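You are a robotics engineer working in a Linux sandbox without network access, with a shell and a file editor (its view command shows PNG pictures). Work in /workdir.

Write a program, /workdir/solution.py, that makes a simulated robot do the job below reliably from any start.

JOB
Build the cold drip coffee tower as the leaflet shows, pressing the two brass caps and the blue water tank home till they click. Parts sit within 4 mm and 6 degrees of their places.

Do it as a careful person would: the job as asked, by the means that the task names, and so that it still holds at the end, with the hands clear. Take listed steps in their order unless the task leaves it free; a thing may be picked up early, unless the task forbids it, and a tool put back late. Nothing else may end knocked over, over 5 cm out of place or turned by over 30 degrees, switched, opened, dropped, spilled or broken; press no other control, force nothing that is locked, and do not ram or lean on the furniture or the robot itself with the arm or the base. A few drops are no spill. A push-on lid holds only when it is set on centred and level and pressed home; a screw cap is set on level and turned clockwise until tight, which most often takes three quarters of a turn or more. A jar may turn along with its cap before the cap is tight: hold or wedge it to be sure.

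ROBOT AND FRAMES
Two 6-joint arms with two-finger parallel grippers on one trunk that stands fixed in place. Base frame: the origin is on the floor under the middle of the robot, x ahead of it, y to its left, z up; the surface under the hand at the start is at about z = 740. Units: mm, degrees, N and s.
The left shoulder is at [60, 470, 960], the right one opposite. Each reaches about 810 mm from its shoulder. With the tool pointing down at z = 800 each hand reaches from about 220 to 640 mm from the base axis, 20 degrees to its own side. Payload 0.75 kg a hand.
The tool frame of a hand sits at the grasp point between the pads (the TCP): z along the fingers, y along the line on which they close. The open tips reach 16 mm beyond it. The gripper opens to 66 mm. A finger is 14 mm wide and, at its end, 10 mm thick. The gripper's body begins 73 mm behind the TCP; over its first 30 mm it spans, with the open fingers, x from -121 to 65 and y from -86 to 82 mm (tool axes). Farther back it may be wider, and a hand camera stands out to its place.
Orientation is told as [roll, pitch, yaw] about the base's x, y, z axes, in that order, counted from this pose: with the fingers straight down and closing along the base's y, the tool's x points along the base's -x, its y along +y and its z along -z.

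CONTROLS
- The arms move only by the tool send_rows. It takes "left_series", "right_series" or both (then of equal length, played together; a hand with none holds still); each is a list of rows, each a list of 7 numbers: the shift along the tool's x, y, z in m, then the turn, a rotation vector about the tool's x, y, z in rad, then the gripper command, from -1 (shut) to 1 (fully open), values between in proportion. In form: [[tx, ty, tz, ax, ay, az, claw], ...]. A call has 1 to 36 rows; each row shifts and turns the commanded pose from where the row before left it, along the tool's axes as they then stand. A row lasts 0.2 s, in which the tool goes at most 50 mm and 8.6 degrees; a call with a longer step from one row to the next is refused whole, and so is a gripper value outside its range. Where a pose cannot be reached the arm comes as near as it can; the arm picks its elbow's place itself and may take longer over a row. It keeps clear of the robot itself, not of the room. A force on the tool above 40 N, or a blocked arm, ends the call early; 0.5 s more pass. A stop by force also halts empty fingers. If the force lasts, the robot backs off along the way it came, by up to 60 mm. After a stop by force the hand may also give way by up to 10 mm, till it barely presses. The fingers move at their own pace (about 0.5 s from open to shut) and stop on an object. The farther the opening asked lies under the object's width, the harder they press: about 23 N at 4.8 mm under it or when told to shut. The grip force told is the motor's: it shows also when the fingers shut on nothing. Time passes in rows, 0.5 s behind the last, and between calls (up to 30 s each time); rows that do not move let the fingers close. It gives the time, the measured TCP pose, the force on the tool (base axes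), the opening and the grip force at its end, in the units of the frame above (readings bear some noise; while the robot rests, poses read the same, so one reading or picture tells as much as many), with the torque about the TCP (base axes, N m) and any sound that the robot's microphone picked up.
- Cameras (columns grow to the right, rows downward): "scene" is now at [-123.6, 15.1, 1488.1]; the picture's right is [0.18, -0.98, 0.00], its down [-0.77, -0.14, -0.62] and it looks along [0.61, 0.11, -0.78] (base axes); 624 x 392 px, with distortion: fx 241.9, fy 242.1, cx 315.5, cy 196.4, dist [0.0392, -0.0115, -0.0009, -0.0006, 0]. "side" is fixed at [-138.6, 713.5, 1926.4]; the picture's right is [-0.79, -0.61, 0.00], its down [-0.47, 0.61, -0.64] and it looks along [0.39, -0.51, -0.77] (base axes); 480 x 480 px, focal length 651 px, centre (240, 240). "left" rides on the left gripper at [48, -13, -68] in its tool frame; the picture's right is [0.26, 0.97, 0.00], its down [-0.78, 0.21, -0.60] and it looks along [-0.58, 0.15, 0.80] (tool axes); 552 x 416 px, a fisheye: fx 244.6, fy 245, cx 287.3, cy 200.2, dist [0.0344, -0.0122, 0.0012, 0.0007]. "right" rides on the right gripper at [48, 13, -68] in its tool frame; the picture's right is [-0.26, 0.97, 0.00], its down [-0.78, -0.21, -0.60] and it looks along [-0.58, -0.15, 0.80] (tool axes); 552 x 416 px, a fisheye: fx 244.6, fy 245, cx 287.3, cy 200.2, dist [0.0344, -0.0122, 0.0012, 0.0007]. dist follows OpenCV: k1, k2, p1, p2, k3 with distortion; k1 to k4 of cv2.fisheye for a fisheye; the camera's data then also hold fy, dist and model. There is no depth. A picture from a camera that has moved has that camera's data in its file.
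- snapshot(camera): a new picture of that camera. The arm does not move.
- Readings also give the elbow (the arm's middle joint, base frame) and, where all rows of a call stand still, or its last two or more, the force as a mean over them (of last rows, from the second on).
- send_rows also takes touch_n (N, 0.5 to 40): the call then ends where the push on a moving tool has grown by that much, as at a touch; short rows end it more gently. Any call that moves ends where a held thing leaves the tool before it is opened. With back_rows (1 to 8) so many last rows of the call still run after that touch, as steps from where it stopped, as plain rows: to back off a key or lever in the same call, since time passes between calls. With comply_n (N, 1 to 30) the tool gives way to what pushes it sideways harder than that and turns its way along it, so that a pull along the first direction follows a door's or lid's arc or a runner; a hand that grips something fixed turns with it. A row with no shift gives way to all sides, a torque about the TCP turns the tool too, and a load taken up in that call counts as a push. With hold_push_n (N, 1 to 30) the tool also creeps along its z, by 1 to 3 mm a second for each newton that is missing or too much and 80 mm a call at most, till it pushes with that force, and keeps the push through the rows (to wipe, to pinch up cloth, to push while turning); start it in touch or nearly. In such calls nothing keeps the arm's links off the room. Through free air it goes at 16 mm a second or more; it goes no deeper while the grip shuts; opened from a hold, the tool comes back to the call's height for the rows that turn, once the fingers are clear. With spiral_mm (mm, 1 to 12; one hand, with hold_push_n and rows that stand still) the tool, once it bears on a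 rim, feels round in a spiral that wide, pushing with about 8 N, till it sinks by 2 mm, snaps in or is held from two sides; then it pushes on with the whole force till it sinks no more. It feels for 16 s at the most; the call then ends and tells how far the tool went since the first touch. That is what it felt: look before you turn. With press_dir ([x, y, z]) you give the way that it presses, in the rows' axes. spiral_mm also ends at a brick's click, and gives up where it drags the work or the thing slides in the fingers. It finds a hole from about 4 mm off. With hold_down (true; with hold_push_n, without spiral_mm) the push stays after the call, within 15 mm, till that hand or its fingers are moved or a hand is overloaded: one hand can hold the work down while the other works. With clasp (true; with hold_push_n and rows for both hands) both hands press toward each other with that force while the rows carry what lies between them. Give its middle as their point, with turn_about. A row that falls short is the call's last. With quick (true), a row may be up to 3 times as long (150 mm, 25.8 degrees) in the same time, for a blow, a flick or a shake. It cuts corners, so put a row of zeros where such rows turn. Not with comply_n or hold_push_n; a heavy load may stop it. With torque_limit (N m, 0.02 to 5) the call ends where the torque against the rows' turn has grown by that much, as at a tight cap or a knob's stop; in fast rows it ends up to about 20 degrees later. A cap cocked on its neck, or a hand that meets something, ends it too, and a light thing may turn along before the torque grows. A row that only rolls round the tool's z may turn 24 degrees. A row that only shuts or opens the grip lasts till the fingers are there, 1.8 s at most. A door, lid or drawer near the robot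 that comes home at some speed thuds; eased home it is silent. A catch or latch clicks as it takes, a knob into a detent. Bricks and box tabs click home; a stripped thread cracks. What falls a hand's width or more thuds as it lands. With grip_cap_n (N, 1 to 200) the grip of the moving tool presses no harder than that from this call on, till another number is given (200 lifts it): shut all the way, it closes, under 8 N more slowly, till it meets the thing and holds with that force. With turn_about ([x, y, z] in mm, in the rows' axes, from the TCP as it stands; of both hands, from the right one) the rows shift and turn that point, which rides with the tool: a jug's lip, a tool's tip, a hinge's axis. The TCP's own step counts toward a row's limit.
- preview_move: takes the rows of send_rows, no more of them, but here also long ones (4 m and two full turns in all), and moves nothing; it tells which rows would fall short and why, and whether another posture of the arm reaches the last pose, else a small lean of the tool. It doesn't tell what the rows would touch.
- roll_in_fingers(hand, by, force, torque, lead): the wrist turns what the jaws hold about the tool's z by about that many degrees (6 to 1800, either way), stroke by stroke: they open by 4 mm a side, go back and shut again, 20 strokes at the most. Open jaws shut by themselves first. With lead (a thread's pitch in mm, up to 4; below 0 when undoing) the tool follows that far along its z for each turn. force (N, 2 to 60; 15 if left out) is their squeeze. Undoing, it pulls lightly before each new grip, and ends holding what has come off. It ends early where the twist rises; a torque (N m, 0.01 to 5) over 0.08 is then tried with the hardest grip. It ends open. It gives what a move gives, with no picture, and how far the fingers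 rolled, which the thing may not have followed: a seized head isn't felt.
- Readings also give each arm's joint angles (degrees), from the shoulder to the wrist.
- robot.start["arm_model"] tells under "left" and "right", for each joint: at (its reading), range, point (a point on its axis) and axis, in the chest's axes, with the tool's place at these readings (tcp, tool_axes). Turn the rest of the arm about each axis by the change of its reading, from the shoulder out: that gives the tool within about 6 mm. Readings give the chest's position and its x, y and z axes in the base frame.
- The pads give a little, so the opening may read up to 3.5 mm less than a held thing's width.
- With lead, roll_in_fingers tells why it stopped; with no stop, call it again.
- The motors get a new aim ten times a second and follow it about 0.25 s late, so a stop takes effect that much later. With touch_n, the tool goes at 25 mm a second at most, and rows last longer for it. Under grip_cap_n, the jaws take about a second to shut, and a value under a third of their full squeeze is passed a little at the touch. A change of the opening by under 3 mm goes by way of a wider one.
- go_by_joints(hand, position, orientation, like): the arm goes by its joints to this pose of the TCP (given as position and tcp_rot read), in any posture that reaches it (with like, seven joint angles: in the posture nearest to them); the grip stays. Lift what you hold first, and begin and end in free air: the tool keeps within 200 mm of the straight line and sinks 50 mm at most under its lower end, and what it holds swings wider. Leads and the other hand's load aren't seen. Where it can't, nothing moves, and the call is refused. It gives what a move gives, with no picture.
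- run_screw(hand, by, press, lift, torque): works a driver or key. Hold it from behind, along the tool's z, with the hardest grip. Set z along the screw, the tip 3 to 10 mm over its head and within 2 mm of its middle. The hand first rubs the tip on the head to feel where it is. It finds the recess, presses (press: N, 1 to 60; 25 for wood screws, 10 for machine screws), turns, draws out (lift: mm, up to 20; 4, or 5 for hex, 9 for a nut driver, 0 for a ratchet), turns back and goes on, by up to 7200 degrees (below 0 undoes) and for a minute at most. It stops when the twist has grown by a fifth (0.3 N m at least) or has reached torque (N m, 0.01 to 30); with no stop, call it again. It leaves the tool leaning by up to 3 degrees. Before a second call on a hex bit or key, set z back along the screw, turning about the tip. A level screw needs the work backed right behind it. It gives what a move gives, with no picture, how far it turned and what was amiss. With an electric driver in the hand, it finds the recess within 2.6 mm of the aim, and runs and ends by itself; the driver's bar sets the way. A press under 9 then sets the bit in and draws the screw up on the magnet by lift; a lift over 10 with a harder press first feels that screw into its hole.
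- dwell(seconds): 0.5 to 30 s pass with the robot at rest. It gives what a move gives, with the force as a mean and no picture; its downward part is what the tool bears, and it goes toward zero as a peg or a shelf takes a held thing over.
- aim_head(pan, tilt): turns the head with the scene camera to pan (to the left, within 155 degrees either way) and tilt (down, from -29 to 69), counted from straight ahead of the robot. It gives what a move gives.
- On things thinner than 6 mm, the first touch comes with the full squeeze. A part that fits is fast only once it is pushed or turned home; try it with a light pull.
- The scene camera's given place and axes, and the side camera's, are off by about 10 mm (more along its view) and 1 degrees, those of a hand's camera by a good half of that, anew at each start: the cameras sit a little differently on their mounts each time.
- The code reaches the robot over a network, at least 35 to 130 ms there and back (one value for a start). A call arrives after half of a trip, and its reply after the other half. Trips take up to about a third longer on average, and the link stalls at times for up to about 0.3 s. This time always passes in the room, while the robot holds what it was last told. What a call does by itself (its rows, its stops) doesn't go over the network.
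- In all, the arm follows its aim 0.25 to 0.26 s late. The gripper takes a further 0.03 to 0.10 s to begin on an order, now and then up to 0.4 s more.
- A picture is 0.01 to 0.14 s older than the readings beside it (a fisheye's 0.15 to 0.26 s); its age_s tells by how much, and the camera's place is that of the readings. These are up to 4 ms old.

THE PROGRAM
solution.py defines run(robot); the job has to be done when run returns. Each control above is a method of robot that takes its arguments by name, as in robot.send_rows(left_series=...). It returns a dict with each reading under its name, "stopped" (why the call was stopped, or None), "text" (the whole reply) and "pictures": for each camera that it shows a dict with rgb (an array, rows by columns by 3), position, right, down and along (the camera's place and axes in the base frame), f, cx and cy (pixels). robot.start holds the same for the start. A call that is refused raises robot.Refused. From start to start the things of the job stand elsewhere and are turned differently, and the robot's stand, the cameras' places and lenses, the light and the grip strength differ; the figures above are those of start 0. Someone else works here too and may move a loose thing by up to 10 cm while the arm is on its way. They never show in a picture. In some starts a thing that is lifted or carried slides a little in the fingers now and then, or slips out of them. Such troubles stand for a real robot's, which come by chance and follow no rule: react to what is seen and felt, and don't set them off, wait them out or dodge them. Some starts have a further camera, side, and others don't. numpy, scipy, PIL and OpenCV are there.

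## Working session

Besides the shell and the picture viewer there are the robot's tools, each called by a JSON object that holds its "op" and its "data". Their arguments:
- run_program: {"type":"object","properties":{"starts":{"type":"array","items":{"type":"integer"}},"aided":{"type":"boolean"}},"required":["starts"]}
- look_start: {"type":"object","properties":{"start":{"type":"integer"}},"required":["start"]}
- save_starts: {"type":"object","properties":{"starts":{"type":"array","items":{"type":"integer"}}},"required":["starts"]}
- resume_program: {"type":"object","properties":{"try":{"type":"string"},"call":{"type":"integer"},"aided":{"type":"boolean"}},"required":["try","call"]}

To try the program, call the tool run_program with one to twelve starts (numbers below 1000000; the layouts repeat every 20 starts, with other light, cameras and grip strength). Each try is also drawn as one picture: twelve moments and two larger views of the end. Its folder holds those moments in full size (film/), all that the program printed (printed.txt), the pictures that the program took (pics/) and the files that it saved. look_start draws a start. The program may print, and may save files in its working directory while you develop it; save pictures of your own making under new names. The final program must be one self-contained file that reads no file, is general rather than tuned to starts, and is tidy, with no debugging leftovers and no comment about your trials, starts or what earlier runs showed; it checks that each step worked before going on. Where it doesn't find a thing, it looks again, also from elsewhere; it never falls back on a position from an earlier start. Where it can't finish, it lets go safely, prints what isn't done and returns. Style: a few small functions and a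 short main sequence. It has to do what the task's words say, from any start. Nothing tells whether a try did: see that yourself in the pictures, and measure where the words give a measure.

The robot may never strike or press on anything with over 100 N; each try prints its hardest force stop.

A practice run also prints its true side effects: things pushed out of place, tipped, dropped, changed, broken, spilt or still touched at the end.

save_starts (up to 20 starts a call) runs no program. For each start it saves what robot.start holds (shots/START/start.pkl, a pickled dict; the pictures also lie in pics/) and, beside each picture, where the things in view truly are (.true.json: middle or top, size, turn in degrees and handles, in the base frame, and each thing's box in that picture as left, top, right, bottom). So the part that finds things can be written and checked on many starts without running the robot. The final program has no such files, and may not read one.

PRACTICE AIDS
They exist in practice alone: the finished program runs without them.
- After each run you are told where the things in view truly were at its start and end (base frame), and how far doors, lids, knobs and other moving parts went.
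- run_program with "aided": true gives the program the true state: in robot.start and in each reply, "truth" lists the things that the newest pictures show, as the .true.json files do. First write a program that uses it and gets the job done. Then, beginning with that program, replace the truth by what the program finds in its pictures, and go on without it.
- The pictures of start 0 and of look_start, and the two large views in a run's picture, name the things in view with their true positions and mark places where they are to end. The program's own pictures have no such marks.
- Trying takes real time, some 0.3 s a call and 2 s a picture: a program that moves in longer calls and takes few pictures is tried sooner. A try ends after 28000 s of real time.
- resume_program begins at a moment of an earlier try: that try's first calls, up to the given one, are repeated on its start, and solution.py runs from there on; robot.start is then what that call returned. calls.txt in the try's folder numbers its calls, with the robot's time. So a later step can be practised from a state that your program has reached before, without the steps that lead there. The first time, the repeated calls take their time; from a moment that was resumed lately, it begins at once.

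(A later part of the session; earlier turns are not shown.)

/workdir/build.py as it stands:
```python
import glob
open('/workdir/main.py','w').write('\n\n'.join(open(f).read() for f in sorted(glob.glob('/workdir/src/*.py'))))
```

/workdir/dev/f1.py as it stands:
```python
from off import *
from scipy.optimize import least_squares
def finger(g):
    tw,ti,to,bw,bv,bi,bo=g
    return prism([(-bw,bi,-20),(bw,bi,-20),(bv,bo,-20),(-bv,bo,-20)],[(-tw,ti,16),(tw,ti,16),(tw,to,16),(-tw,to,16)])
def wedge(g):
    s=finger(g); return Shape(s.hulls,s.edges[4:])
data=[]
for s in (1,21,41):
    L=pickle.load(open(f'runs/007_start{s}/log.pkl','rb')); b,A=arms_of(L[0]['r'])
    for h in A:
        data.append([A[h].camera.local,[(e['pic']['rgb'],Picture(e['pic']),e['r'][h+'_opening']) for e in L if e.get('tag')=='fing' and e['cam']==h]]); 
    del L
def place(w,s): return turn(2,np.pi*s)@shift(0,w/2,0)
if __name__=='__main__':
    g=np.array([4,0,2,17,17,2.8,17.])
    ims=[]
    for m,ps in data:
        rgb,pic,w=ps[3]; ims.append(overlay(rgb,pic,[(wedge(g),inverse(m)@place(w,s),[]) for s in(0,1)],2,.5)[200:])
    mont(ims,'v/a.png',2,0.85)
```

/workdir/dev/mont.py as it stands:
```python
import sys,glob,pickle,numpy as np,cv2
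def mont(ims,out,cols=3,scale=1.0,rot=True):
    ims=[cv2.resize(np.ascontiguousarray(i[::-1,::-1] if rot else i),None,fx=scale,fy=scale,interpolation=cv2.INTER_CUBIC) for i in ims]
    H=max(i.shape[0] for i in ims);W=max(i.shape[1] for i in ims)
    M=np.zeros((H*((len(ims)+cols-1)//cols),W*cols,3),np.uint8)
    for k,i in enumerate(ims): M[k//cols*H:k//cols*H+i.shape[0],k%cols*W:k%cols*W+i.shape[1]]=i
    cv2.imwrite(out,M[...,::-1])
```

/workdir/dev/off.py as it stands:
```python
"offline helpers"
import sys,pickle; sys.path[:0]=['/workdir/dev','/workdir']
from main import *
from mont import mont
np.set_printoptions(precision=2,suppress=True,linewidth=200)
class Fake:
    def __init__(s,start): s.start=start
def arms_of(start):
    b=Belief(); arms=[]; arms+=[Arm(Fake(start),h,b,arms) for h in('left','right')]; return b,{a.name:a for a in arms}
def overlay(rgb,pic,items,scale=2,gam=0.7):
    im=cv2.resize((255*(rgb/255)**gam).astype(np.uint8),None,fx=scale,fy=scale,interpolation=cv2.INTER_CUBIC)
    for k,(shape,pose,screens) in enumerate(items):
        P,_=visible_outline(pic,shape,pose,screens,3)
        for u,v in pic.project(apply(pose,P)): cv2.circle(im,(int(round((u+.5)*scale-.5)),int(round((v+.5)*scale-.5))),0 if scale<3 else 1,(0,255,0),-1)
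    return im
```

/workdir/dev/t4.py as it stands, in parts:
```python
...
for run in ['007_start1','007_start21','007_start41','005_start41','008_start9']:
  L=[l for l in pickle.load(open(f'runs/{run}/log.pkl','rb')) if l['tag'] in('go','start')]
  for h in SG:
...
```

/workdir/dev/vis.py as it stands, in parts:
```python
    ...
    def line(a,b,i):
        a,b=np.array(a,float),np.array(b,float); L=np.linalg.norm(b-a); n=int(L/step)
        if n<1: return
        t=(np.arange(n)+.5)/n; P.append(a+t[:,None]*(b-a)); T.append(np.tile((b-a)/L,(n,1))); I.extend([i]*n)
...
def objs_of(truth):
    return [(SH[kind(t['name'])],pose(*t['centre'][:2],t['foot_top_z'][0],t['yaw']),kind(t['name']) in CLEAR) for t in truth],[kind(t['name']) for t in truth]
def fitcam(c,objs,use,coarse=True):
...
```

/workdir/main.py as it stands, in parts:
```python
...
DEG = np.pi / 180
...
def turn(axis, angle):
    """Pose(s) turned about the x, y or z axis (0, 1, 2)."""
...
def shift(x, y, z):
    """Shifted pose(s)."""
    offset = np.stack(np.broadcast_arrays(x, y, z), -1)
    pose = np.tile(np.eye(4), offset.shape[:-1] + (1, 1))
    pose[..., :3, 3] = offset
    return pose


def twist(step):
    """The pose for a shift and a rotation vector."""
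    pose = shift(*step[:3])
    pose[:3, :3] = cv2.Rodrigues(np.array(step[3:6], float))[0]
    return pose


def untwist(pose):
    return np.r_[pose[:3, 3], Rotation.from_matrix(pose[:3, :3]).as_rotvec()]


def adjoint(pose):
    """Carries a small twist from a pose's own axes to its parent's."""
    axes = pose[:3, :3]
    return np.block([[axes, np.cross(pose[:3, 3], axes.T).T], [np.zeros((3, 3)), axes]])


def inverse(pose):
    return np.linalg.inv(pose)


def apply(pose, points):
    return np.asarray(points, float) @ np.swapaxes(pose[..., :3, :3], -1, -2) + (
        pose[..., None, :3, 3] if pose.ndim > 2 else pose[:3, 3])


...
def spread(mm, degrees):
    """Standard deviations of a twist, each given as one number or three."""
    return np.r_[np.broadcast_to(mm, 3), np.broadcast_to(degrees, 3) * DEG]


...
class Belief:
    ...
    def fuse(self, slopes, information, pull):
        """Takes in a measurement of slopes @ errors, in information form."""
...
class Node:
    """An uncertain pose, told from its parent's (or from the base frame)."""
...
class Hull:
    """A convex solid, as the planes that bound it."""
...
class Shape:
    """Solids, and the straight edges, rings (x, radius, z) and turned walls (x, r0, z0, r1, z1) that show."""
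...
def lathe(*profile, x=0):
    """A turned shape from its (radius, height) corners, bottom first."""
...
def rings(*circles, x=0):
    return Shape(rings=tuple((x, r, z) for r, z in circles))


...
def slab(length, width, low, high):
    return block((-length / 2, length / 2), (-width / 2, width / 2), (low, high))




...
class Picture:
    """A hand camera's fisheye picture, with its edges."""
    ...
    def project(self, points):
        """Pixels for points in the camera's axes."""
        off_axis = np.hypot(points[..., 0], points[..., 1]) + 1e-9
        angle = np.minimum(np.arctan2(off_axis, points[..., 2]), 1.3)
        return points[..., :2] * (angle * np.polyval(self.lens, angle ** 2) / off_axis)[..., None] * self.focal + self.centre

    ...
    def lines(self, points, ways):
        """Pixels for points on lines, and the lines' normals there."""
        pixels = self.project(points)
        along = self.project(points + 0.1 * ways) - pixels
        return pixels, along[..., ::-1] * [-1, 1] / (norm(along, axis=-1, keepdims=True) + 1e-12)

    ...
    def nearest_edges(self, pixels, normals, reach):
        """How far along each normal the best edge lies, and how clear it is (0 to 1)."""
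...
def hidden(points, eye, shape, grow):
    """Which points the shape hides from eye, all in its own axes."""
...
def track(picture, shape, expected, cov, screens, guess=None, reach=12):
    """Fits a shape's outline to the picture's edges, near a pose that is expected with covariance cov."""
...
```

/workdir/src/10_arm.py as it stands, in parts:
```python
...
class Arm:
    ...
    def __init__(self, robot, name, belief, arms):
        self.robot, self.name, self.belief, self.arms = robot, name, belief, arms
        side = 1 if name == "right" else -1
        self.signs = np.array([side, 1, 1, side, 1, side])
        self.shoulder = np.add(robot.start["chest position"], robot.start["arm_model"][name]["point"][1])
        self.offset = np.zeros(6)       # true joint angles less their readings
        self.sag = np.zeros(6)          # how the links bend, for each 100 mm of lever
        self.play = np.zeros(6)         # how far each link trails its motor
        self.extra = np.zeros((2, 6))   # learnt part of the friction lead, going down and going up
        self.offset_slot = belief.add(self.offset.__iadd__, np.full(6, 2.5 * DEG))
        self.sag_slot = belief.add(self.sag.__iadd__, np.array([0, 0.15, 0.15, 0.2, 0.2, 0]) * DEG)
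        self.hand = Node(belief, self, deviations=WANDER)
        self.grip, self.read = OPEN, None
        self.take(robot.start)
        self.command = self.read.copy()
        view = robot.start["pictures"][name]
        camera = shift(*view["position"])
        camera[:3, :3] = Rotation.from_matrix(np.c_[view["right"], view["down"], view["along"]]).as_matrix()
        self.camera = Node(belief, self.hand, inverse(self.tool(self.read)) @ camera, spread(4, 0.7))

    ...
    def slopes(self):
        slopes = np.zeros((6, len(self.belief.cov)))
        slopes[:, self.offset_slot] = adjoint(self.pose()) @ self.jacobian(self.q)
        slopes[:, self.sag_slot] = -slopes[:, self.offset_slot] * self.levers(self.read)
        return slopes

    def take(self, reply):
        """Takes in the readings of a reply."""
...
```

View /workdir/v/a.png

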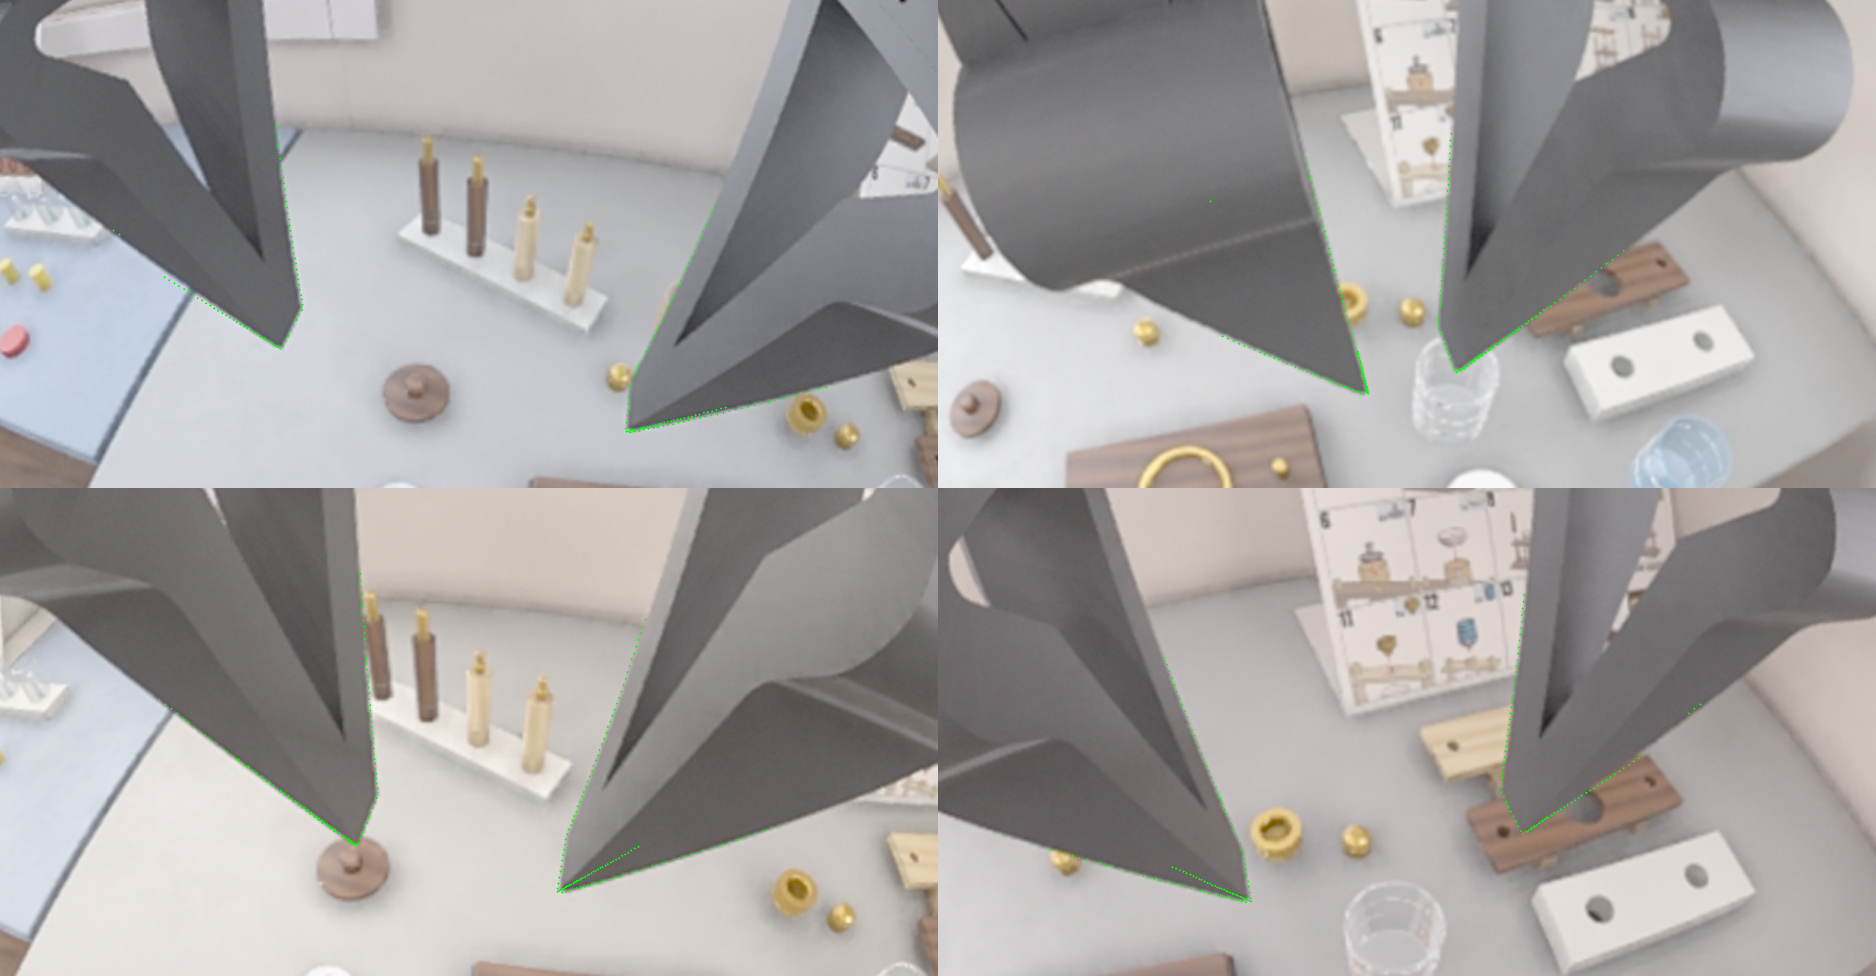

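```bash
cd /workdir; cat > dev/f2.py <<'E'
from f1 import *
def faces(g,w,s):
    tw,ti,to,xn,xf,bi,bo,bi2=g
    return [[(x,s*(y+w/2),z) for x,y,z in face] for face in ([(-xf,bi2,-16),(xn,bi,-16),(xn,bo,-16),(-xf,bo,-16)],[(-tw,ti,16),(tw,ti,16),(tw,to,16),(-tw,to,16)])]
def edges(g,w):
    E=[]
    for s in(1,-1):
        B,T=faces(g,w,s); E+=[(T[0],T[1])]+list(zip(B,T))[:3]
    return E
def both(g,w): return Shape(tuple(Hull(sum(faces(g,w,s),[])) for s in(1,-1)),tuple(edges(g,w)))
def samples(E):
    out=[]; W=[]
    for k,(a,b) in enumerate(np.array(E,float)):
        n=20 if k%4 else 5
        out.append(a+np.outer((np.arange(n)+.5)/n,b-a)); W.append(np.tile((b-a)/norm(b-a),(n,1)))
    return np.vstack(out),np.vstack(W)
g=np.array([5,0,.7,9,14,1,15.,1]); cov=np.diag(spread(4,.7)**2); n=8
M=[]
for m,ps in data:
    rgb,pic,w=ps[3]; Ad=adjoint(m); f=track(pic,both(g,w),inverse(m),Ad@cov@Ad.T,[],reach=20); M.append(untwist(inverse(m)@inverse(f.pose))); print(f.support,M[-1]/spread(1,1))
x=np.r_[g,np.ravel(M)]
for band in (14,12,10,8,6,4,3,2,2,1.5):
    obs=[]
    for c,(m,ps) in enumerate(data):
        pose=inverse(m@twist(x[n+6*c:n+6+6*c]))
        for rgb,pic,w in ps:
            sh=both(x[:n],w); P,W=samples(sh.edges); ok=~hidden(P,inverse(pose)[:3,3],sh,-0.1)
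            uv,nn=pic.lines(apply(pose,P),W@pose[:3,:3].T); off,cl=pic.nearest_edges(uv,nn,band); obs.append((c,pic,w,uv+off[:,None]*nn,nn,np.sqrt(cl)*ok))
    def res(x):
        r=[]; cache={}
        for c,pic,w,uv,nn,wt in obs:
            pose=inverse(data[c][0]@twist(x[n+6*c:n+6+6*c]))
            if w not in cache: cache[w]=samples(edges(x[:n],w))[0]
            r.append(((pic.project(apply(pose,cache[w]))-uv)*nn).sum(1)*wt)
        return np.r_[np.concatenate(r),(x[n:].reshape(-1,6)/spread(4,.7)).ravel()*0.7]
    S=least_squares(res,x,loss='soft_l1',f_scale=band*.25,x_scale=np.r_[np.ones(n),np.tile(spread(1,1),6)],max_nfev=6); x=S.x; print(band,x[:n],np.sqrt(np.mean(S.fun**2)))
print(x[n:].reshape(-1,6)/spread(1,1))
print([ (data[c][0]@twist(x[n+6*c:n+6+6*c]))[:3,3].round(1) for c in range(6)])
ims=[]
for c,k in ((0,3),(1,0),(2,1),(5,2)):
    m,ps=data[c]; rgb,pic,w=ps[k]; ims.append(overlay(rgb,pic,[(both(x[:n],w),inverse(m@twist(x[n+6*c:n+6+6*c])),[])],3,.5)[350:1000,200:1450])
mont(ims,'v/a.png',2,0.75)
E
python3 dev/f2.py; python3 dev/t3.py | tail -20
```

```text
0.7348901578393666 [ 2.56  5.69 -3.12  0.94  0.16 -0.01]
0.6387046559331032 [ 4.95  3.5  -3.18  0.66  0.57  0.12]
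0.6693860163850919 [2.4  0.26 7.69 1.06 0.21 0.18]
0.6034212806316978 [ 2.35  1.57  2.74  0.91  0.4  -0.14]
0.7512581144799569 [7.19 7.16 0.73 0.91 0.45 0.24]
0.6501425535260349 [ 1.62  2.54 -0.03  1.29  0.23  0.34]
14 [ 5.76  0.19 -1.28 12.78 15.63  1.41 11.9   2.64] 2.5929974246718706
12 [12.68  1.54 11.3  21.24 23.93  3.07 22.21  5.9 ] 2.0086914289435436
10 [12.19  2.55 11.26 21.82 21.32  1.98 21.4   5.27] 3.2713186930767533
8 [11.58  2.55 11.74 19.16 21.75  4.04 23.68  5.36] 1.8135121803049667
6 [11.2   2.36 11.6  18.32 21.36  5.07 24.94  5.24] 1.086408150860095
4 [10.86  2.16 11.06 17.64 21.2   5.28 25.12  5.07] 0.706522567960796
3 [10.6   2.02 10.61 17.24 21.09  5.27 24.84  5.  ] 0.5644410640491232
2 [10.39  1.94 10.27 16.81 21.12  5.2  24.49  4.93] 0.45085869200827866
2 [10.21  1.88  9.99 16.65 20.92  5.14 24.2   4.87] 0.43263737702425253
1.5 [10.11  1.84  9.8  16.46 20.9   5.09 24.03  4.83] 0.40092651816700653
[[  3.91  -8.94   9.87  -0.04  -0.31   0.14]
 [  4.11 -10.79  10.49   0.22   0.84  -0.15]
 [  3.11 -13.63  21.2    0.43   0.09   0.5 ]
 [  1.86 -14.47  17.42  -0.5    0.63   0.24]
 [  8.51  -7.61  13.9   -0.24  -0.02   0.32]
 [  1.25 -12.28  13.58   0.34   0.25   0.31]]
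[array([ 51.1,  -9.6, -54.3]), array([ 49.8,  16.4, -53. ]), array([ 46.1,  -8. , -42.2]), array([ 48. ,  15.3, -45.2]), array([ 48. ,  -5.1, -51.9]), array([ 49.2,  13.1, -49.6])]
007_start1 right 28 raw [3.36 3.02 2.35 0.66 0.74 0.69] [ 48.27  13.02 -68.18]
   0 [2.93 2.49 2.   0.42 0.38 0.32] | [ 1.01 -0.47  0.41 -2.03 -1.45  0.11] [ 1.78  6.24 -2.24] [0.42 0.22 0.12]  
   1 [2.93 2.32 2.1  0.25 0.34 0.36] | [ 1.04 -0.67  1.36 -2.11 -1.41  0.16] [ 2.14  6.26 -1.28] [0.25 0.28 0.16] [ 0.08 -0.73  0.5   1.79] 
   2 [2.03 2.54 1.73 0.29 0.3  0.25] | [ 1.12 -0.69  1.73 -2.13 -1.77  0.26] [ 3.32  6.29 -3.24] [0.37 0.29 0.17] [ 0.19 -1.01  0.56  2.12] [-0.19 -0.21 -0.19  0.01 -0.07 -0.32]
007_start21 left 26 raw [3.19 3.49 2.56 1.29 0.91 1.04] [ 48.49 -11.75 -67.73]
   0 [2.2  3.18 1.47 0.31 0.26 0.29] | [-1.9  -0.14  0.08  4.65 -1.8   1.77] [-2.82 -0.66  7.88] [0.85 0.55 0.46]  
   1 [2.38 2.98 1.31 0.28 0.34 0.34] | [-1.94 -0.07 -0.29  4.58 -1.67  1.76] [-2.93 -0.18  8.29] [0.75 0.6  0.48] [-0.03  0.18  1.1   0.2 ] 
   2 [2.34 2.51 1.27 0.31 0.29 0.23] | [-2.03  0.67 -0.68  4.59 -1.74  1.65] [-1.78  0.23  6.93] [0.73 0.59 0.45] [-0.27  0.39  1.1  -0.26] [-0.16 -0.02 -0.21 -0.07 -0.13 -0.15]
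007_start21 right 28 raw [2.18 2.86 2.68 0.59 0.47 0.7 ] [ 46.9   12.81 -67.64]
   0 [2.16 2.44 1.37 0.29 0.3  0.28] | [ 1.2  -0.23  0.21 -2.14 -1.4   0.63] [3.23 4.89 4.86] [-0.52  0.1   0.07]  
   1 [1.94 2.28 1.86 0.2  0.24 0.28] | [ 1.22 -0.82  1.34 -2.21 -1.46  0.67] [3.26 4.87 5.83] [-0.57  0.17  0.12] [ 0.2  -0.73  0.44  1.43] 
   2 [1.38 1.7  1.69 0.16 0.21 0.32] | [ 1.27 -0.71  1.42 -2.21 -1.61  0.68] [4.16 4.8  4.94] [-0.48  0.18  0.12] [ 0.23 -0.84  0.56  1.51] [-0.13 -0.19 -0.21  0.02 -0.12 -0.2 ]
007_start41 left 28 raw [3.35 5.03 3.87 1.18 0.63 1.09] [ 46.86 -13.29 -67.49]
   0 [2.56 3.42 1.86 0.35 0.27 0.33] | [-2.21 -0.12  0.21  4.74 -1.82  1.38] [ 0.58  5.92 -2.22] [0.19 0.46 0.29]  
   1 [2.3  3.63 1.85 0.3  0.26 0.35] | [-2.21 -0.3   0.53  4.69 -1.79  1.4 ] [ 0.54  5.94 -1.51] [0.15 0.49 0.31] [ 0.05 -0.25  1.03  0.83] 
   2 [1.72 1.71 1.45 0.28 0.28 0.26] | [-2.23  0.65  0.64  4.72 -2.15  1.34] [ 1.47  5.69 -3.19] [0.2  0.44 0.29] [-0.31 -0.29  1.28  1.21] [-0.2  -0.01 -0.27  0.09  0.02 -0.13]
007_start41 right 28 raw [1.73 1.99 2.02 0.68 0.44 0.65] [ 48.36  12.23 -68.19]
   0 [1.64 1.67 2.   0.29 0.29 0.25] | [ 1.14 -0.32  0.34 -2.13 -1.53  0.83] [2.42 3.15 0.17] [ 0.48 -0.02 -0.01]  
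   1 [1.75 1.72 1.6  0.22 0.22 0.28] | [ 1.17 -0.74  1.33 -2.17 -1.6   0.87] [2.54 3.03 0.95] [0.41 0.01 0.02] [ 0.16 -0.66  0.24  1.35] 
   2 [1.01 1.32 1.07 0.24 0.26 0.22] | [ 1.2  -0.72  1.37 -2.15 -1.75  0.88] [ 3.49  3.06 -0.13] [0.49 0.   0.01] [ 0.22 -0.76  0.32  1.39] [-0.13 -0.16 -0.15 -0.   -0.09 -0.19]
```

View /workdir/v/a.png

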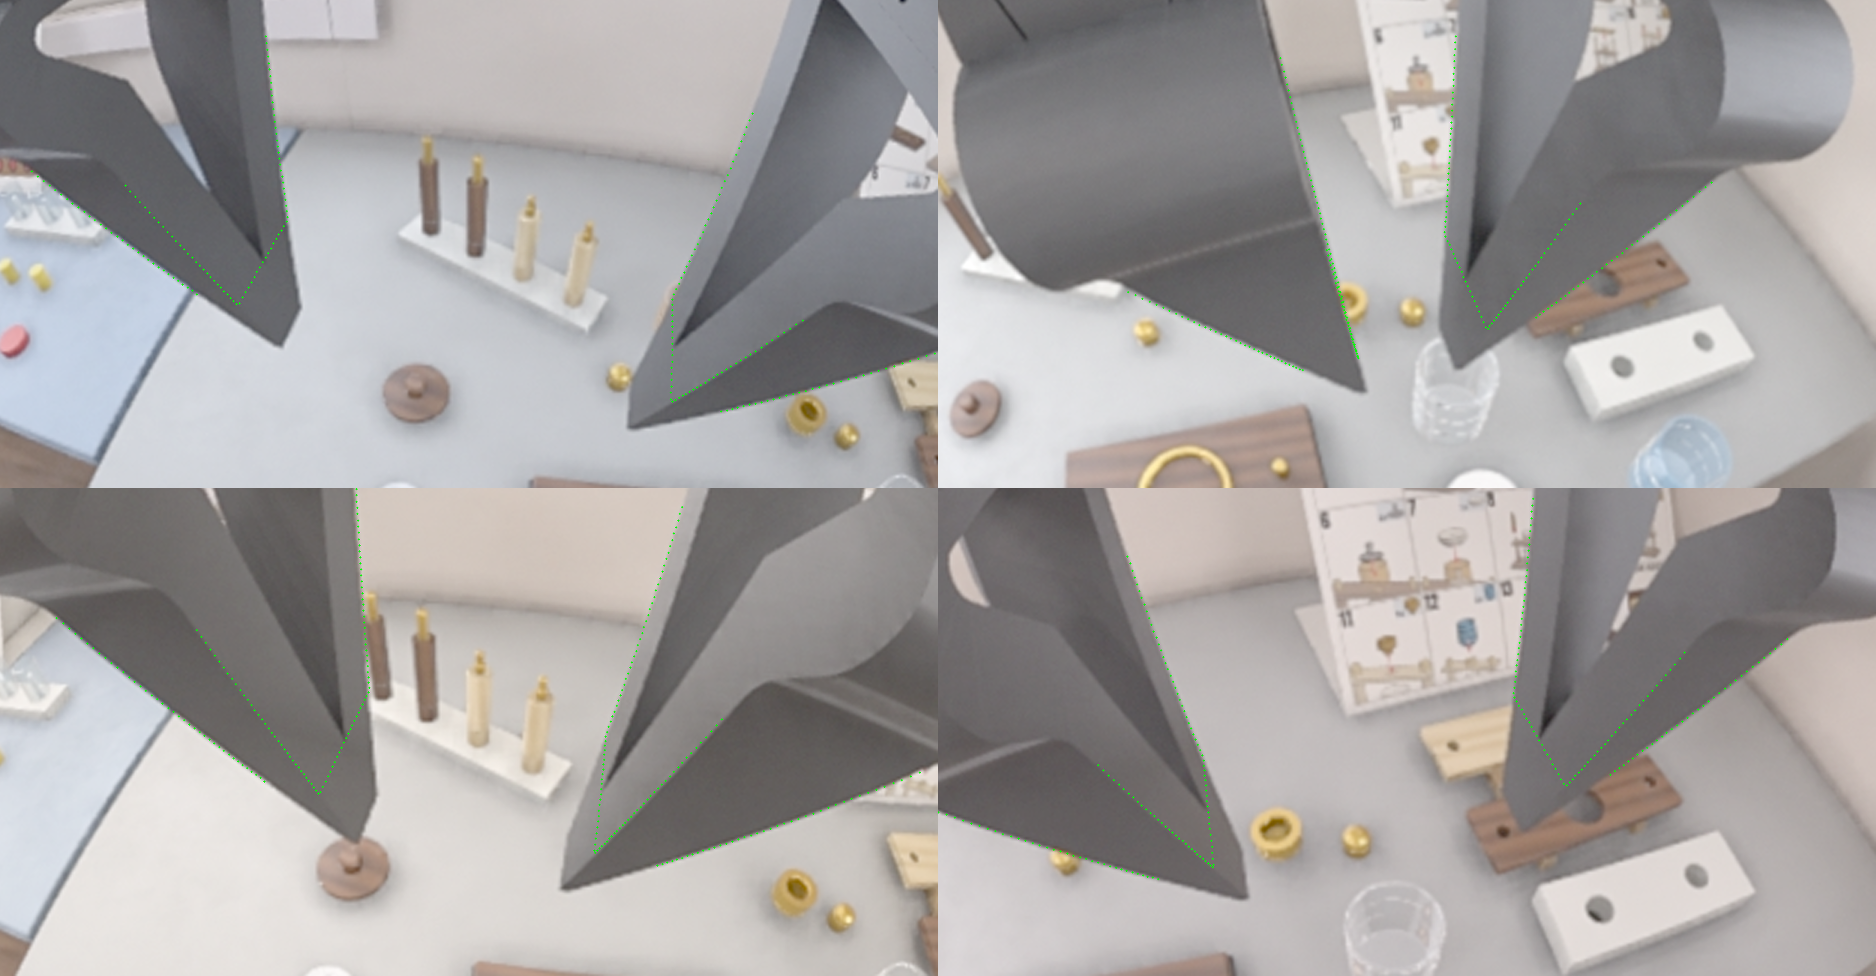

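```bash
cd /workdir; sed -i 's/^g=np.array(\[5,0,.7,9,14,1,15.,1\])/g=np.array([5.3,0.1,1.6,11.8,16.2,3.25,16.2,3.25])/; s/for band in (14,12,10,8,6,4,3,2,2,1.5)/for band in (4,3,3,2,2,1.5,1.5)/' dev/f2.py; python3 dev/f2.py
```

```text
0.8832232728906856 [ 2.98  2.14 -3.66 -0.37 -0.02  0.  ]
0.8093507859667386 [ 5.01  0.4  -3.32 -0.07  0.5  -0.07]
0.8429975918051337 [ 2.66 -2.46  7.26  0.03  0.13  0.33]
0.8218629231215357 [ 2.63 -2.75  3.36 -0.5   0.31  0.26]
0.874735145931124 [ 7.73  3.59  0.2  -0.49  0.26  0.18]
0.771894728872906 [ 1.66 -1.16 -0.35 -0.08  0.18  0.35]
4 [ 5.21 -0.05  0.63 11.04 16.36  3.26 16.21  3.1 ] 0.7235952425810844
3 [ 5.2  -0.04  0.63 11.08 16.31  3.26 16.22  3.09] 0.6475613073849363
3 [ 5.19 -0.04  0.65 11.09 16.31  3.26 16.22  3.09] 0.6414779071643065
2 [ 5.1  -0.02  1.05 11.23 16.12  3.25 16.09  3.05] 0.5263650766179334
2 [ 5.06 -0.03  1.21 11.27 16.09  3.25 16.04  3.05] 0.49234380060666133
1.5 [ 5.01 -0.02  1.42 11.36 15.98  3.25 15.96  3.03] 0.41749887478089104
1.5 [ 5.   -0.02  1.49 11.39 15.97  3.25 15.93  3.03] 0.4076414342928481
[[ 3.43  2.91 -3.84 -0.16 -0.26  0.06]
 [ 4.61  1.2  -3.22  0.2   0.72 -0.11]
 [ 2.72 -1.71  7.45  0.35  0.1   0.41]
 [ 2.53 -2.69  3.67 -0.7   0.41  0.3 ]
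 [ 8.07  4.24  0.24 -0.34  0.06  0.25]
 [ 1.82 -0.43 -0.27  0.19  0.11  0.37]]
[array([ 49.7,  -9.7, -72.4]), array([ 48.3,  16.6, -71.2]), array([ 44.7,  -8. , -60.4]), array([ 46.6,  15.7, -63.2]), array([ 46.5,  -5.2, -69.9]), array([ 47.8,  13.4, -67.8])]
```

View /workdir/v/a.png

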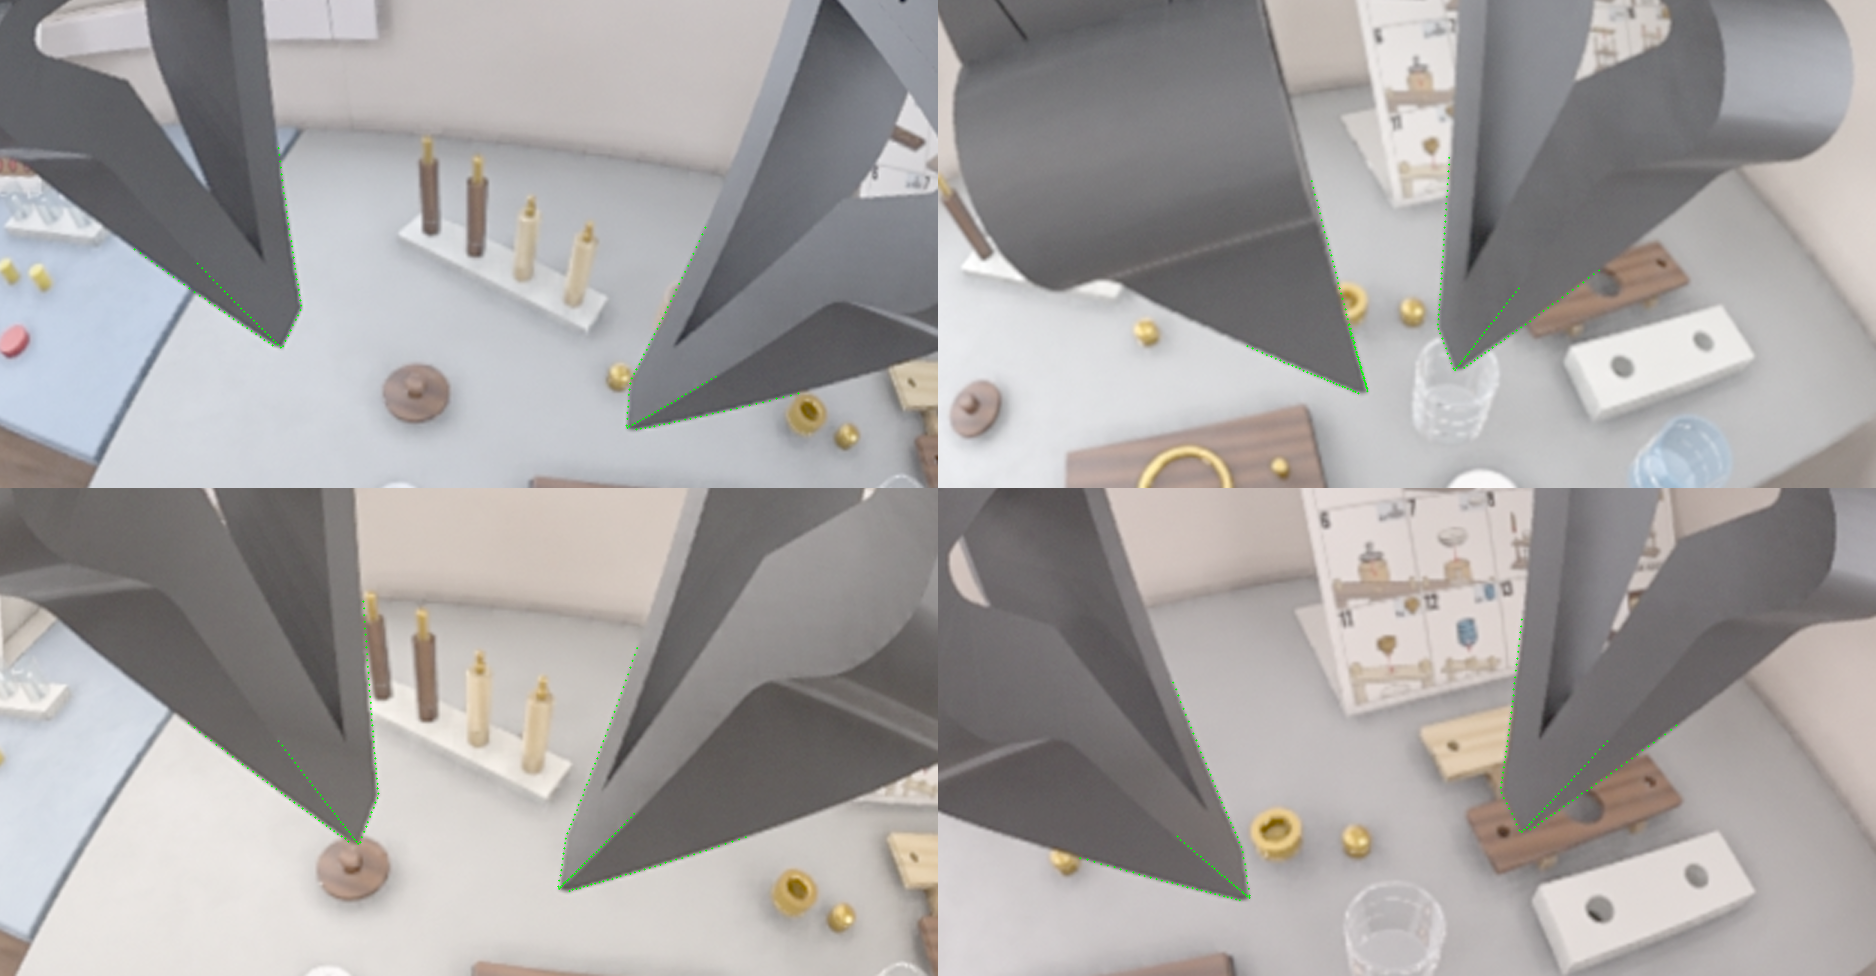

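```bash
cd /workdir
cat > src/15_kinds.py <<'E'
# ---------------------------------------------------------------- the things on the table

def fingers(opening):
    """Both fingers, in the tool's axes."""
    shape = Shape()
    for side in (1, -1):
        tip, waist, knuckle, root = (
            [(x, side * (opening / 2 + y), z) for x, y in ((far, inner), (near, inner), (near, outer), (far, outer))]
            for far, near, inner, outer, z in ((-3, 7, 0, 1.6, 16), (-14, 13.4, 3.15, 15.9, -16),
                                               (-20, 24, 4.5, 23, -33), (-33, 24, 6, 30, -72)))
        edges = ((tip[0], tip[1]), *list(zip(tip, waist))[:3])
        shape += Shape((Hull(tip + waist), Hull(waist + knuckle + root)), edges)
    return shape


PIN = ((5, 20), (5, 36), (3.5, 38))
SHAPES = {
    "base": slab(200, 110, 0, 5) + slab(196, 106, 5, 20) + lathe(*PIN, x=72) + lathe(*PIN, x=-72) + rings((34, 25), (30, 25)),
    "dark post": lathe((10.5, 0), (10.5, 92), (5, 92), (5, 117), (3.5, 119)),
    "pale post": lathe((10.5, 0), (10.5, 80), (5, 80), (5, 89), (4, 89), (4, 100)),
    "dark shelf": slab(180, 56, 0, 9) + rings((6, 9), x=72) + rings((6, 9), x=-72) + rings((18, 9)),
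    "pale shelf": slab(180, 56, 0, 9) + rings((6, 9), x=72) + rings((6, 9), x=-72) + rings((10, 9)),
    "beaker": lathe((28, 0), (28, 70)),
    "funnel": lathe((17, 0), (17, 15), (26, 15), (26, 60)),
    "filter": lathe((21.5, 0), (21.5, 3), (3, 3), (3, 14), (6, 14), (6, 28)),
    "dish": lathe((22, 0), (22, 7), (27.5, 7), (27.5, 17)),
    "cap": lathe((11, 0), (11, 14), (6, 20)),
    "nozzle": lathe((2.5, 0), (2.5, 8), (9, 8), (9, 18), (18, 18), (18, 34)) + rings((11, 34)),
    "tank": lathe((9, 0), (9, 16), (29, 16), (29, 72)),
    "lid": lathe((25, 0), (25, 6), (29, 6), (29, 12), (9, 12), (9, 26)),
}
CLEAR = ("beaker", "funnel", "tank")


E
python3 build.py
cat > dev/replay.py <<'E'
from off import *
def kind(n):
    w=n.split()
    if w[1]=='tower' and w[0] in('dark','pale'): return w[0]+' '+w[2]
    return 'filter' if 'filter' in n else w[-1]
def load(run):
    L=pickle.load(open(f'runs/{run}/log.pkl','rb')); out=[]
    for e in L:
        if 'call' in e:
            h=e['kw'].get('camera'); out.append((e['r'],h,e['r']['pictures'][h] if h else None,e['r'].get('truth')))
        else: out.append((e['r'],e.get('cam'),e.get('pic'),e.get('truth')))
    return out
def measure(b,arm,pic,node,shape,screens,reach=12,need=0.35):
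    pose=node.pose(); rel=inverse(arm.camera.pose())@pose; A=adjoint(inverse(pose))@(node.slopes()-arm.camera.slopes())
    f=track(pic,shape,rel,A@b.cov@A.T,screens,reach=reach)
    if f.support>need and f.count>20: b.fuse(A,f.information,f.pull)
    return f
def replay(run,verbose=False,skip=()):
    L=load(run); b,A=arms_of(L[0][0]); T={}
    for r,h,p,tr in L[::-1]:
        for t in (tr or []):
            k=kind(t['name']); key=[q for q in T if q[0]==k and norm(np.subtract(q[1:],t['centre'][:2]))<15]
            for q in key: T.pop(q)
            T[(k,*t['centre'][:2])]=t
    things=[]
    for key,t in T.items():
        k=key[0]; things.append((k,Node(b,None,shift(*t['centre'][:2],t['foot_top_z'][0])@turn(2,t['yaw']*DEG),spread((.3,.3,.1),(0,0,.3 if k=='base' or 'shelf' in k else 0)))))
    things.sort(key=lambda t:list(SHAPES).index(t[0]) if 'post' not in t[0] else 4.5)
    out=[]
    for i,(r,h,p,tr) in enumerate(L):
        for a in A.values(): a.take(r)
        if i==0: views=[(n,r['pictures'][n]) for n in A if n in r.get('pictures',{})]
        else: views=[(h,p)] if h in A else []
        for h,p in views:
            a=A[h]; pic=Picture(p); F=fingers(a.opening); s=''
            if i==0: f=measure(b,a,pic,a.hand,F,[],20); print(h,'fingers',f.support,a.camera.local[:3,3]); continue
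            before=a.camera.pose()
            for k,n in things:
                cam=inverse(a.camera.pose()); scr=[(F,cam@a.hand.pose())]+[(SHAPES[q],cam@m.pose()) for q,m in things if m is not n and q not in CLEAR]
                if (cam@n.pose())[2,3]<0 or norm((cam@n.pose())[:3,3])>520 or k in skip: continue
                f=measure(b,a,pic,n,SHAPES[k],scr,25); 
                if f.count>20: s+=f' {k[0]}{k[-4:]}:{f.support:.2f}'
            d=untwist(inverse(before)@a.camera.pose())
            if verbose: print(i,h[0],f'jump {norm(d[:3]):.1f} {norm(d[3:])/DEG:.2f}',s)
            out.append(dict(i=i,h=h,data=p,cam=a.camera.pose(),hand=a.hand.pose(),opening=a.opening,things=[(k,n.pose()) for k,n in things]))
    for a in A.values(): print(a.name,a.offset/DEG,a.sag/DEG,a.camera.local[:3,3])
    pickle.dump(out,open(f'v/rep_{run}.pkl','wb'))
if __name__=='__main__':
    import time; t=time.time(); replay(sys.argv[1],len(sys.argv)>2); print(time.time()-t)
E
python3 dev/replay.py 010_start29 v
```

```text
left fingers 0.8763094097071403 [ 48.98 -15.07 -76.02]
right fingers 0.8450902442802688 [ 44.12  16.66 -71.96]Traceback (most recent call last):
  File "/workdir/dev/replay.py", line 49, in <module>
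    import time; t=time.time(); replay(sys.argv[1],len(sys.argv)>2); print(time.time()-t)
                                ~~~~~~^^^^^^^^^^^^^^^^^^^^^^^^^^^^^
  File "/workdir/dev/replay.py", line 31, in replay
    for a in A.values(): a.take(r)
                         ~~~~~~^^^
  File "/workdir/main.py", line 329, in take
    q = np.radians(reply[name + "_joint angles"])[[0, 1, 3, 4, 5, 6]] * self.signs
                   ~~~~~^^^^^^^^^^^^^^^^^^^^^^^^
KeyError: 'left_joint angles'
```

```bash
cd /workdir; sed -i "s/        for a in A.values(): a.take(r)/        for a in A.values():\n            if 'left_joint angles' in r: a.take(r)/" dev/replay.py; python3 dev/replay.py 010_start29 v;  python3 dev/replay.py 007_start21 v | cut -c1-170 | awk 'NR<14 || NR>68'
```

```text
left fingers 0.8763094097071403 [ 48.98 -15.07 -76.02]
right fingers 0.8450902442802688 [ 44.12  16.66 -71.96]
6 r jump 17.8 3.31  bbase:0.60 dhelf:0.35 phelf:0.35 ccap:-0.01 nzzle:0.17 ttank:0.11
8 r jump 1.7 0.61  bbase:0.18 dhelf:0.68 ccap:-0.04 nzzle:0.44 ttank:-0.01
12 r jump 12.5 1.00  bbase:0.69 nzzle:0.17
14 r jump 0.6 0.09  bbase:0.77 nzzle:0.06
18 r jump 6.0 0.42  bbase:0.58 ppost:0.12 ccap:0.11 ttank:-0.05 llid:0.52
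20 r jump 1.4 0.28  bbase:0.40 ppost:-0.11 ccap:0.12
24 r jump 4.5 0.31  bbase:0.23 dpost:0.51 ppost:0.47 dpost:0.43 ppost:0.25 baker:0.05 fnnel:-0.08 llid:0.14
26 r jump 1.1 0.13  bbase:0.17 dpost:0.38 ppost:0.44 dpost:0.41 ppost:0.16 baker:0.09 fnnel:-0.09 llid:0.14
30 r jump 4.7 1.08  bbase:0.37 ppost:0.77 fnnel:0.23 ddish:0.37
32 r jump 0.1 0.02  bbase:0.37 fnnel:0.25 ddish:0.30
37 l jump 15.8 3.27  bbase:0.74 flter:0.53
39 l jump 0.0 0.00  flter:0.29
43 l jump 11.1 1.82  ddish:0.41
45 l jump 0.0 0.00  ddish:0.22
50 l jump 4.3 1.69  bbase:0.36 dpost:0.02 ppost:-0.01 dpost:-0.06 ppost:-0.02 baker:0.38 flter:0.11 ddish:0.00
52 l jump 0.0 0.00  bbase:-0.04 dpost:0.13 ppost:-0.01 dpost:0.06 ppost:0.04 baker:0.33 flter:0.10 ddish:0.01
55 l jump 10.0 1.92  bbase:0.82 dpost:0.88 ppost:0.74 dpost:0.84 ppost:0.73 fnnel:0.86 flter:0.80 ddish:0.53 llid:0.80
57 l jump 3.4 0.83  bbase:0.80 dpost:0.91 ppost:0.82 dpost:0.88 ppost:0.78 fnnel:0.87 ddish:0.52 ccap:0.61 nzzle:0.57 llid:0.84
59 l jump 3.6 0.60  bbase:0.84 dpost:0.88 ppost:0.89 dpost:0.86 ppost:0.89 fnnel:0.83 flter:0.75 ccap:0.50 llid:0.82
left [-0.5  -1.48  2.03  1.44  0.37  1.63] [ 0.    0.1  -0.25  0.02  0.01  0.  ] [ 48.04 -17.03 -76.07]
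right [ 0.65  5.   -1.07 -2.65 -4.28  1.81] [ 0.   -0.56  0.01  0.   -0.02  0.  ] [ 44.9   16.58 -71.27]
7.124789476394653
left fingers 0.8321812912313418 [ 46.91  -8.22 -60.64]
right fingers 0.8261106430639605 [ 48.2   15.65 -63.63]
2 l jump 9.4 5.76  bbase:0.92 ppost:0.67 ppost:0.63 baker:0.64 flter:0.73 ddish:0.97 ccap:0.81 nzzle:0.88 llid:0.80
3 r jump 8.4 2.76  bbase:0.92 dhelf:0.78 phelf:0.80 baker:0.67 flter:0.68 ddish:0.98 ccap:0.68 ccap:0.83 ttank:0.83
5 l jump 0.6 0.07  bbase:0.92 ppost:0.67 ppost:0.70 baker:0.62 flter:0.74 ddish:0.96 ccap:0.81 nzzle:0.87 llid:0.83
6 r jump 0.5 0.08  bbase:0.92 dhelf:0.81 baker:0.69 flter:0.68 ddish:0.98 ccap:0.67 ccap:0.79 nzzle:0.96 ttank:0.82
8 l jump 0.3 0.03  bbase:0.91 ppost:0.68 ppost:0.71 baker:0.63 flter:0.71 ddish:0.96 ccap:0.81 ccap:0.81 nzzle:0.86 llid:0.80
9 r jump 0.5 0.07  bbase:0.92 dhelf:0.80 phelf:0.83 baker:0.66 flter:0.71 ddish:0.98 ccap:0.79 nzzle:0.96 ttank:0.81
11 l jump 0.3 0.03  bbase:0.91 ppost:0.69 ppost:0.72 baker:0.61 fnnel:0.81 flter:0.69 ddish:0.96 ccap:0.80 ccap:0.78 nzzle:0.87 llid:0.81
12 r jump 0.3 0.04  bbase:0.92 dhelf:0.79 phelf:0.84 baker:0.63 fnnel:0.81 flter:0.71 ddish:0.98 ccap:0.79 nzzle:0.96 ttank:0.81
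15 l jump 4.4 2.71  dhelf:0.76 baker:0.56 ccap:0.78 ttank:0.75
17 l jump 0.6 0.23  dhelf:0.66 baker:0.50 ccap:0.71 ttank:0.74
19 l jump 0.2 0.10  dhelf:0.70 baker:0.50 ccap:0.74 ttank:0.76
133 r jump 2.1 0.52  bbase:0.89 baker:0.81 fnnel:0.73 ccap:0.67 ccap:0.68 nzzle:0.96
left [-2.22 -0.42 -0.17  4.59 -2.03  1.93] [0.   0.05 0.2  0.49 0.12 0.  ] [ 46.24  -9.64 -61.22]
right [ 1.39 -1.19  1.1  -2.19 -1.99  0.51] [ 0.    0.1  -0.    0.22  0.4   0.  ] [ 48.39  16.43 -63.82]
29.8178129196167
```

```bash
cd /workdir; cat >> dev/off.py <<'E'
def ortho(v,o,a,b,ra,rb,ppm,grid=10,gam=0.7):
    pic=Picture(v['data']); A,B=np.meshgrid(np.arange(ra[0],ra[1],1/ppm),np.arange(rb[0],rb[1],1/ppm))
    uv=pic.project(apply(inverse(v['cam']),np.asarray(o)+A[...,None]*np.array(a)+B[...,None]*np.array(b)))
    im=cv2.remap(v['data']['rgb'],np.float32(uv),None,cv2.INTER_CUBIC); im=(255*(im/255)**gam).astype(np.uint8); g=im.copy()
    for k,(r,f) in enumerate(((ra,0),(rb,1))):
        for w in range(int(np.ceil(r[0]/grid))*grid,int(r[1]),grid):
            x=int((w-r[0])*ppm); cv2.line(g,*(((0,x),(9999,x)) if f else ((x,0),(x,9999))),(255,0,0) if w==0 else (0,120,255),1)
            if w%(2*grid)==0:
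                for I in(im,g): cv2.putText(I,str(w),(1,x-1) if f else (x+1,12),0,0.4,(255,0,0))
    return cv2.addWeighted(im,0.75,g,0.25,0)
E
cat > dev/g1.py <<'E'
from off import *
V=pickle.load(open('v/rep_007_start21.pkl','rb'))
mont([v['data']['rgb'] for v in V[12::2]],'v/a.png',6,0.56)
print([(v['i'],v['h'][0]) for v in V[12::2]])
E
python3 dev/g1.py
```

```text
[(24, 'l'), (28, 'l'), (32, 'l'), (36, 'l'), (40, 'l'), (44, 'l'), (48, 'l'), (52, 'l'), (56, 'l'), (60, 'l'), (64, 'l'), (68, 'l'), (72, 'l'), (76, 'l'), (81, 'r'), (85, 'r'), (89, 'r'), (93, 'r'), (97, 'r'), (101, 'r'), (105, 'r'), (109, 'r'), (113, 'r'), (117, 'r'), (121, 'r'), (125, 'r'), (129, 'r'), (133, 'r')]
```

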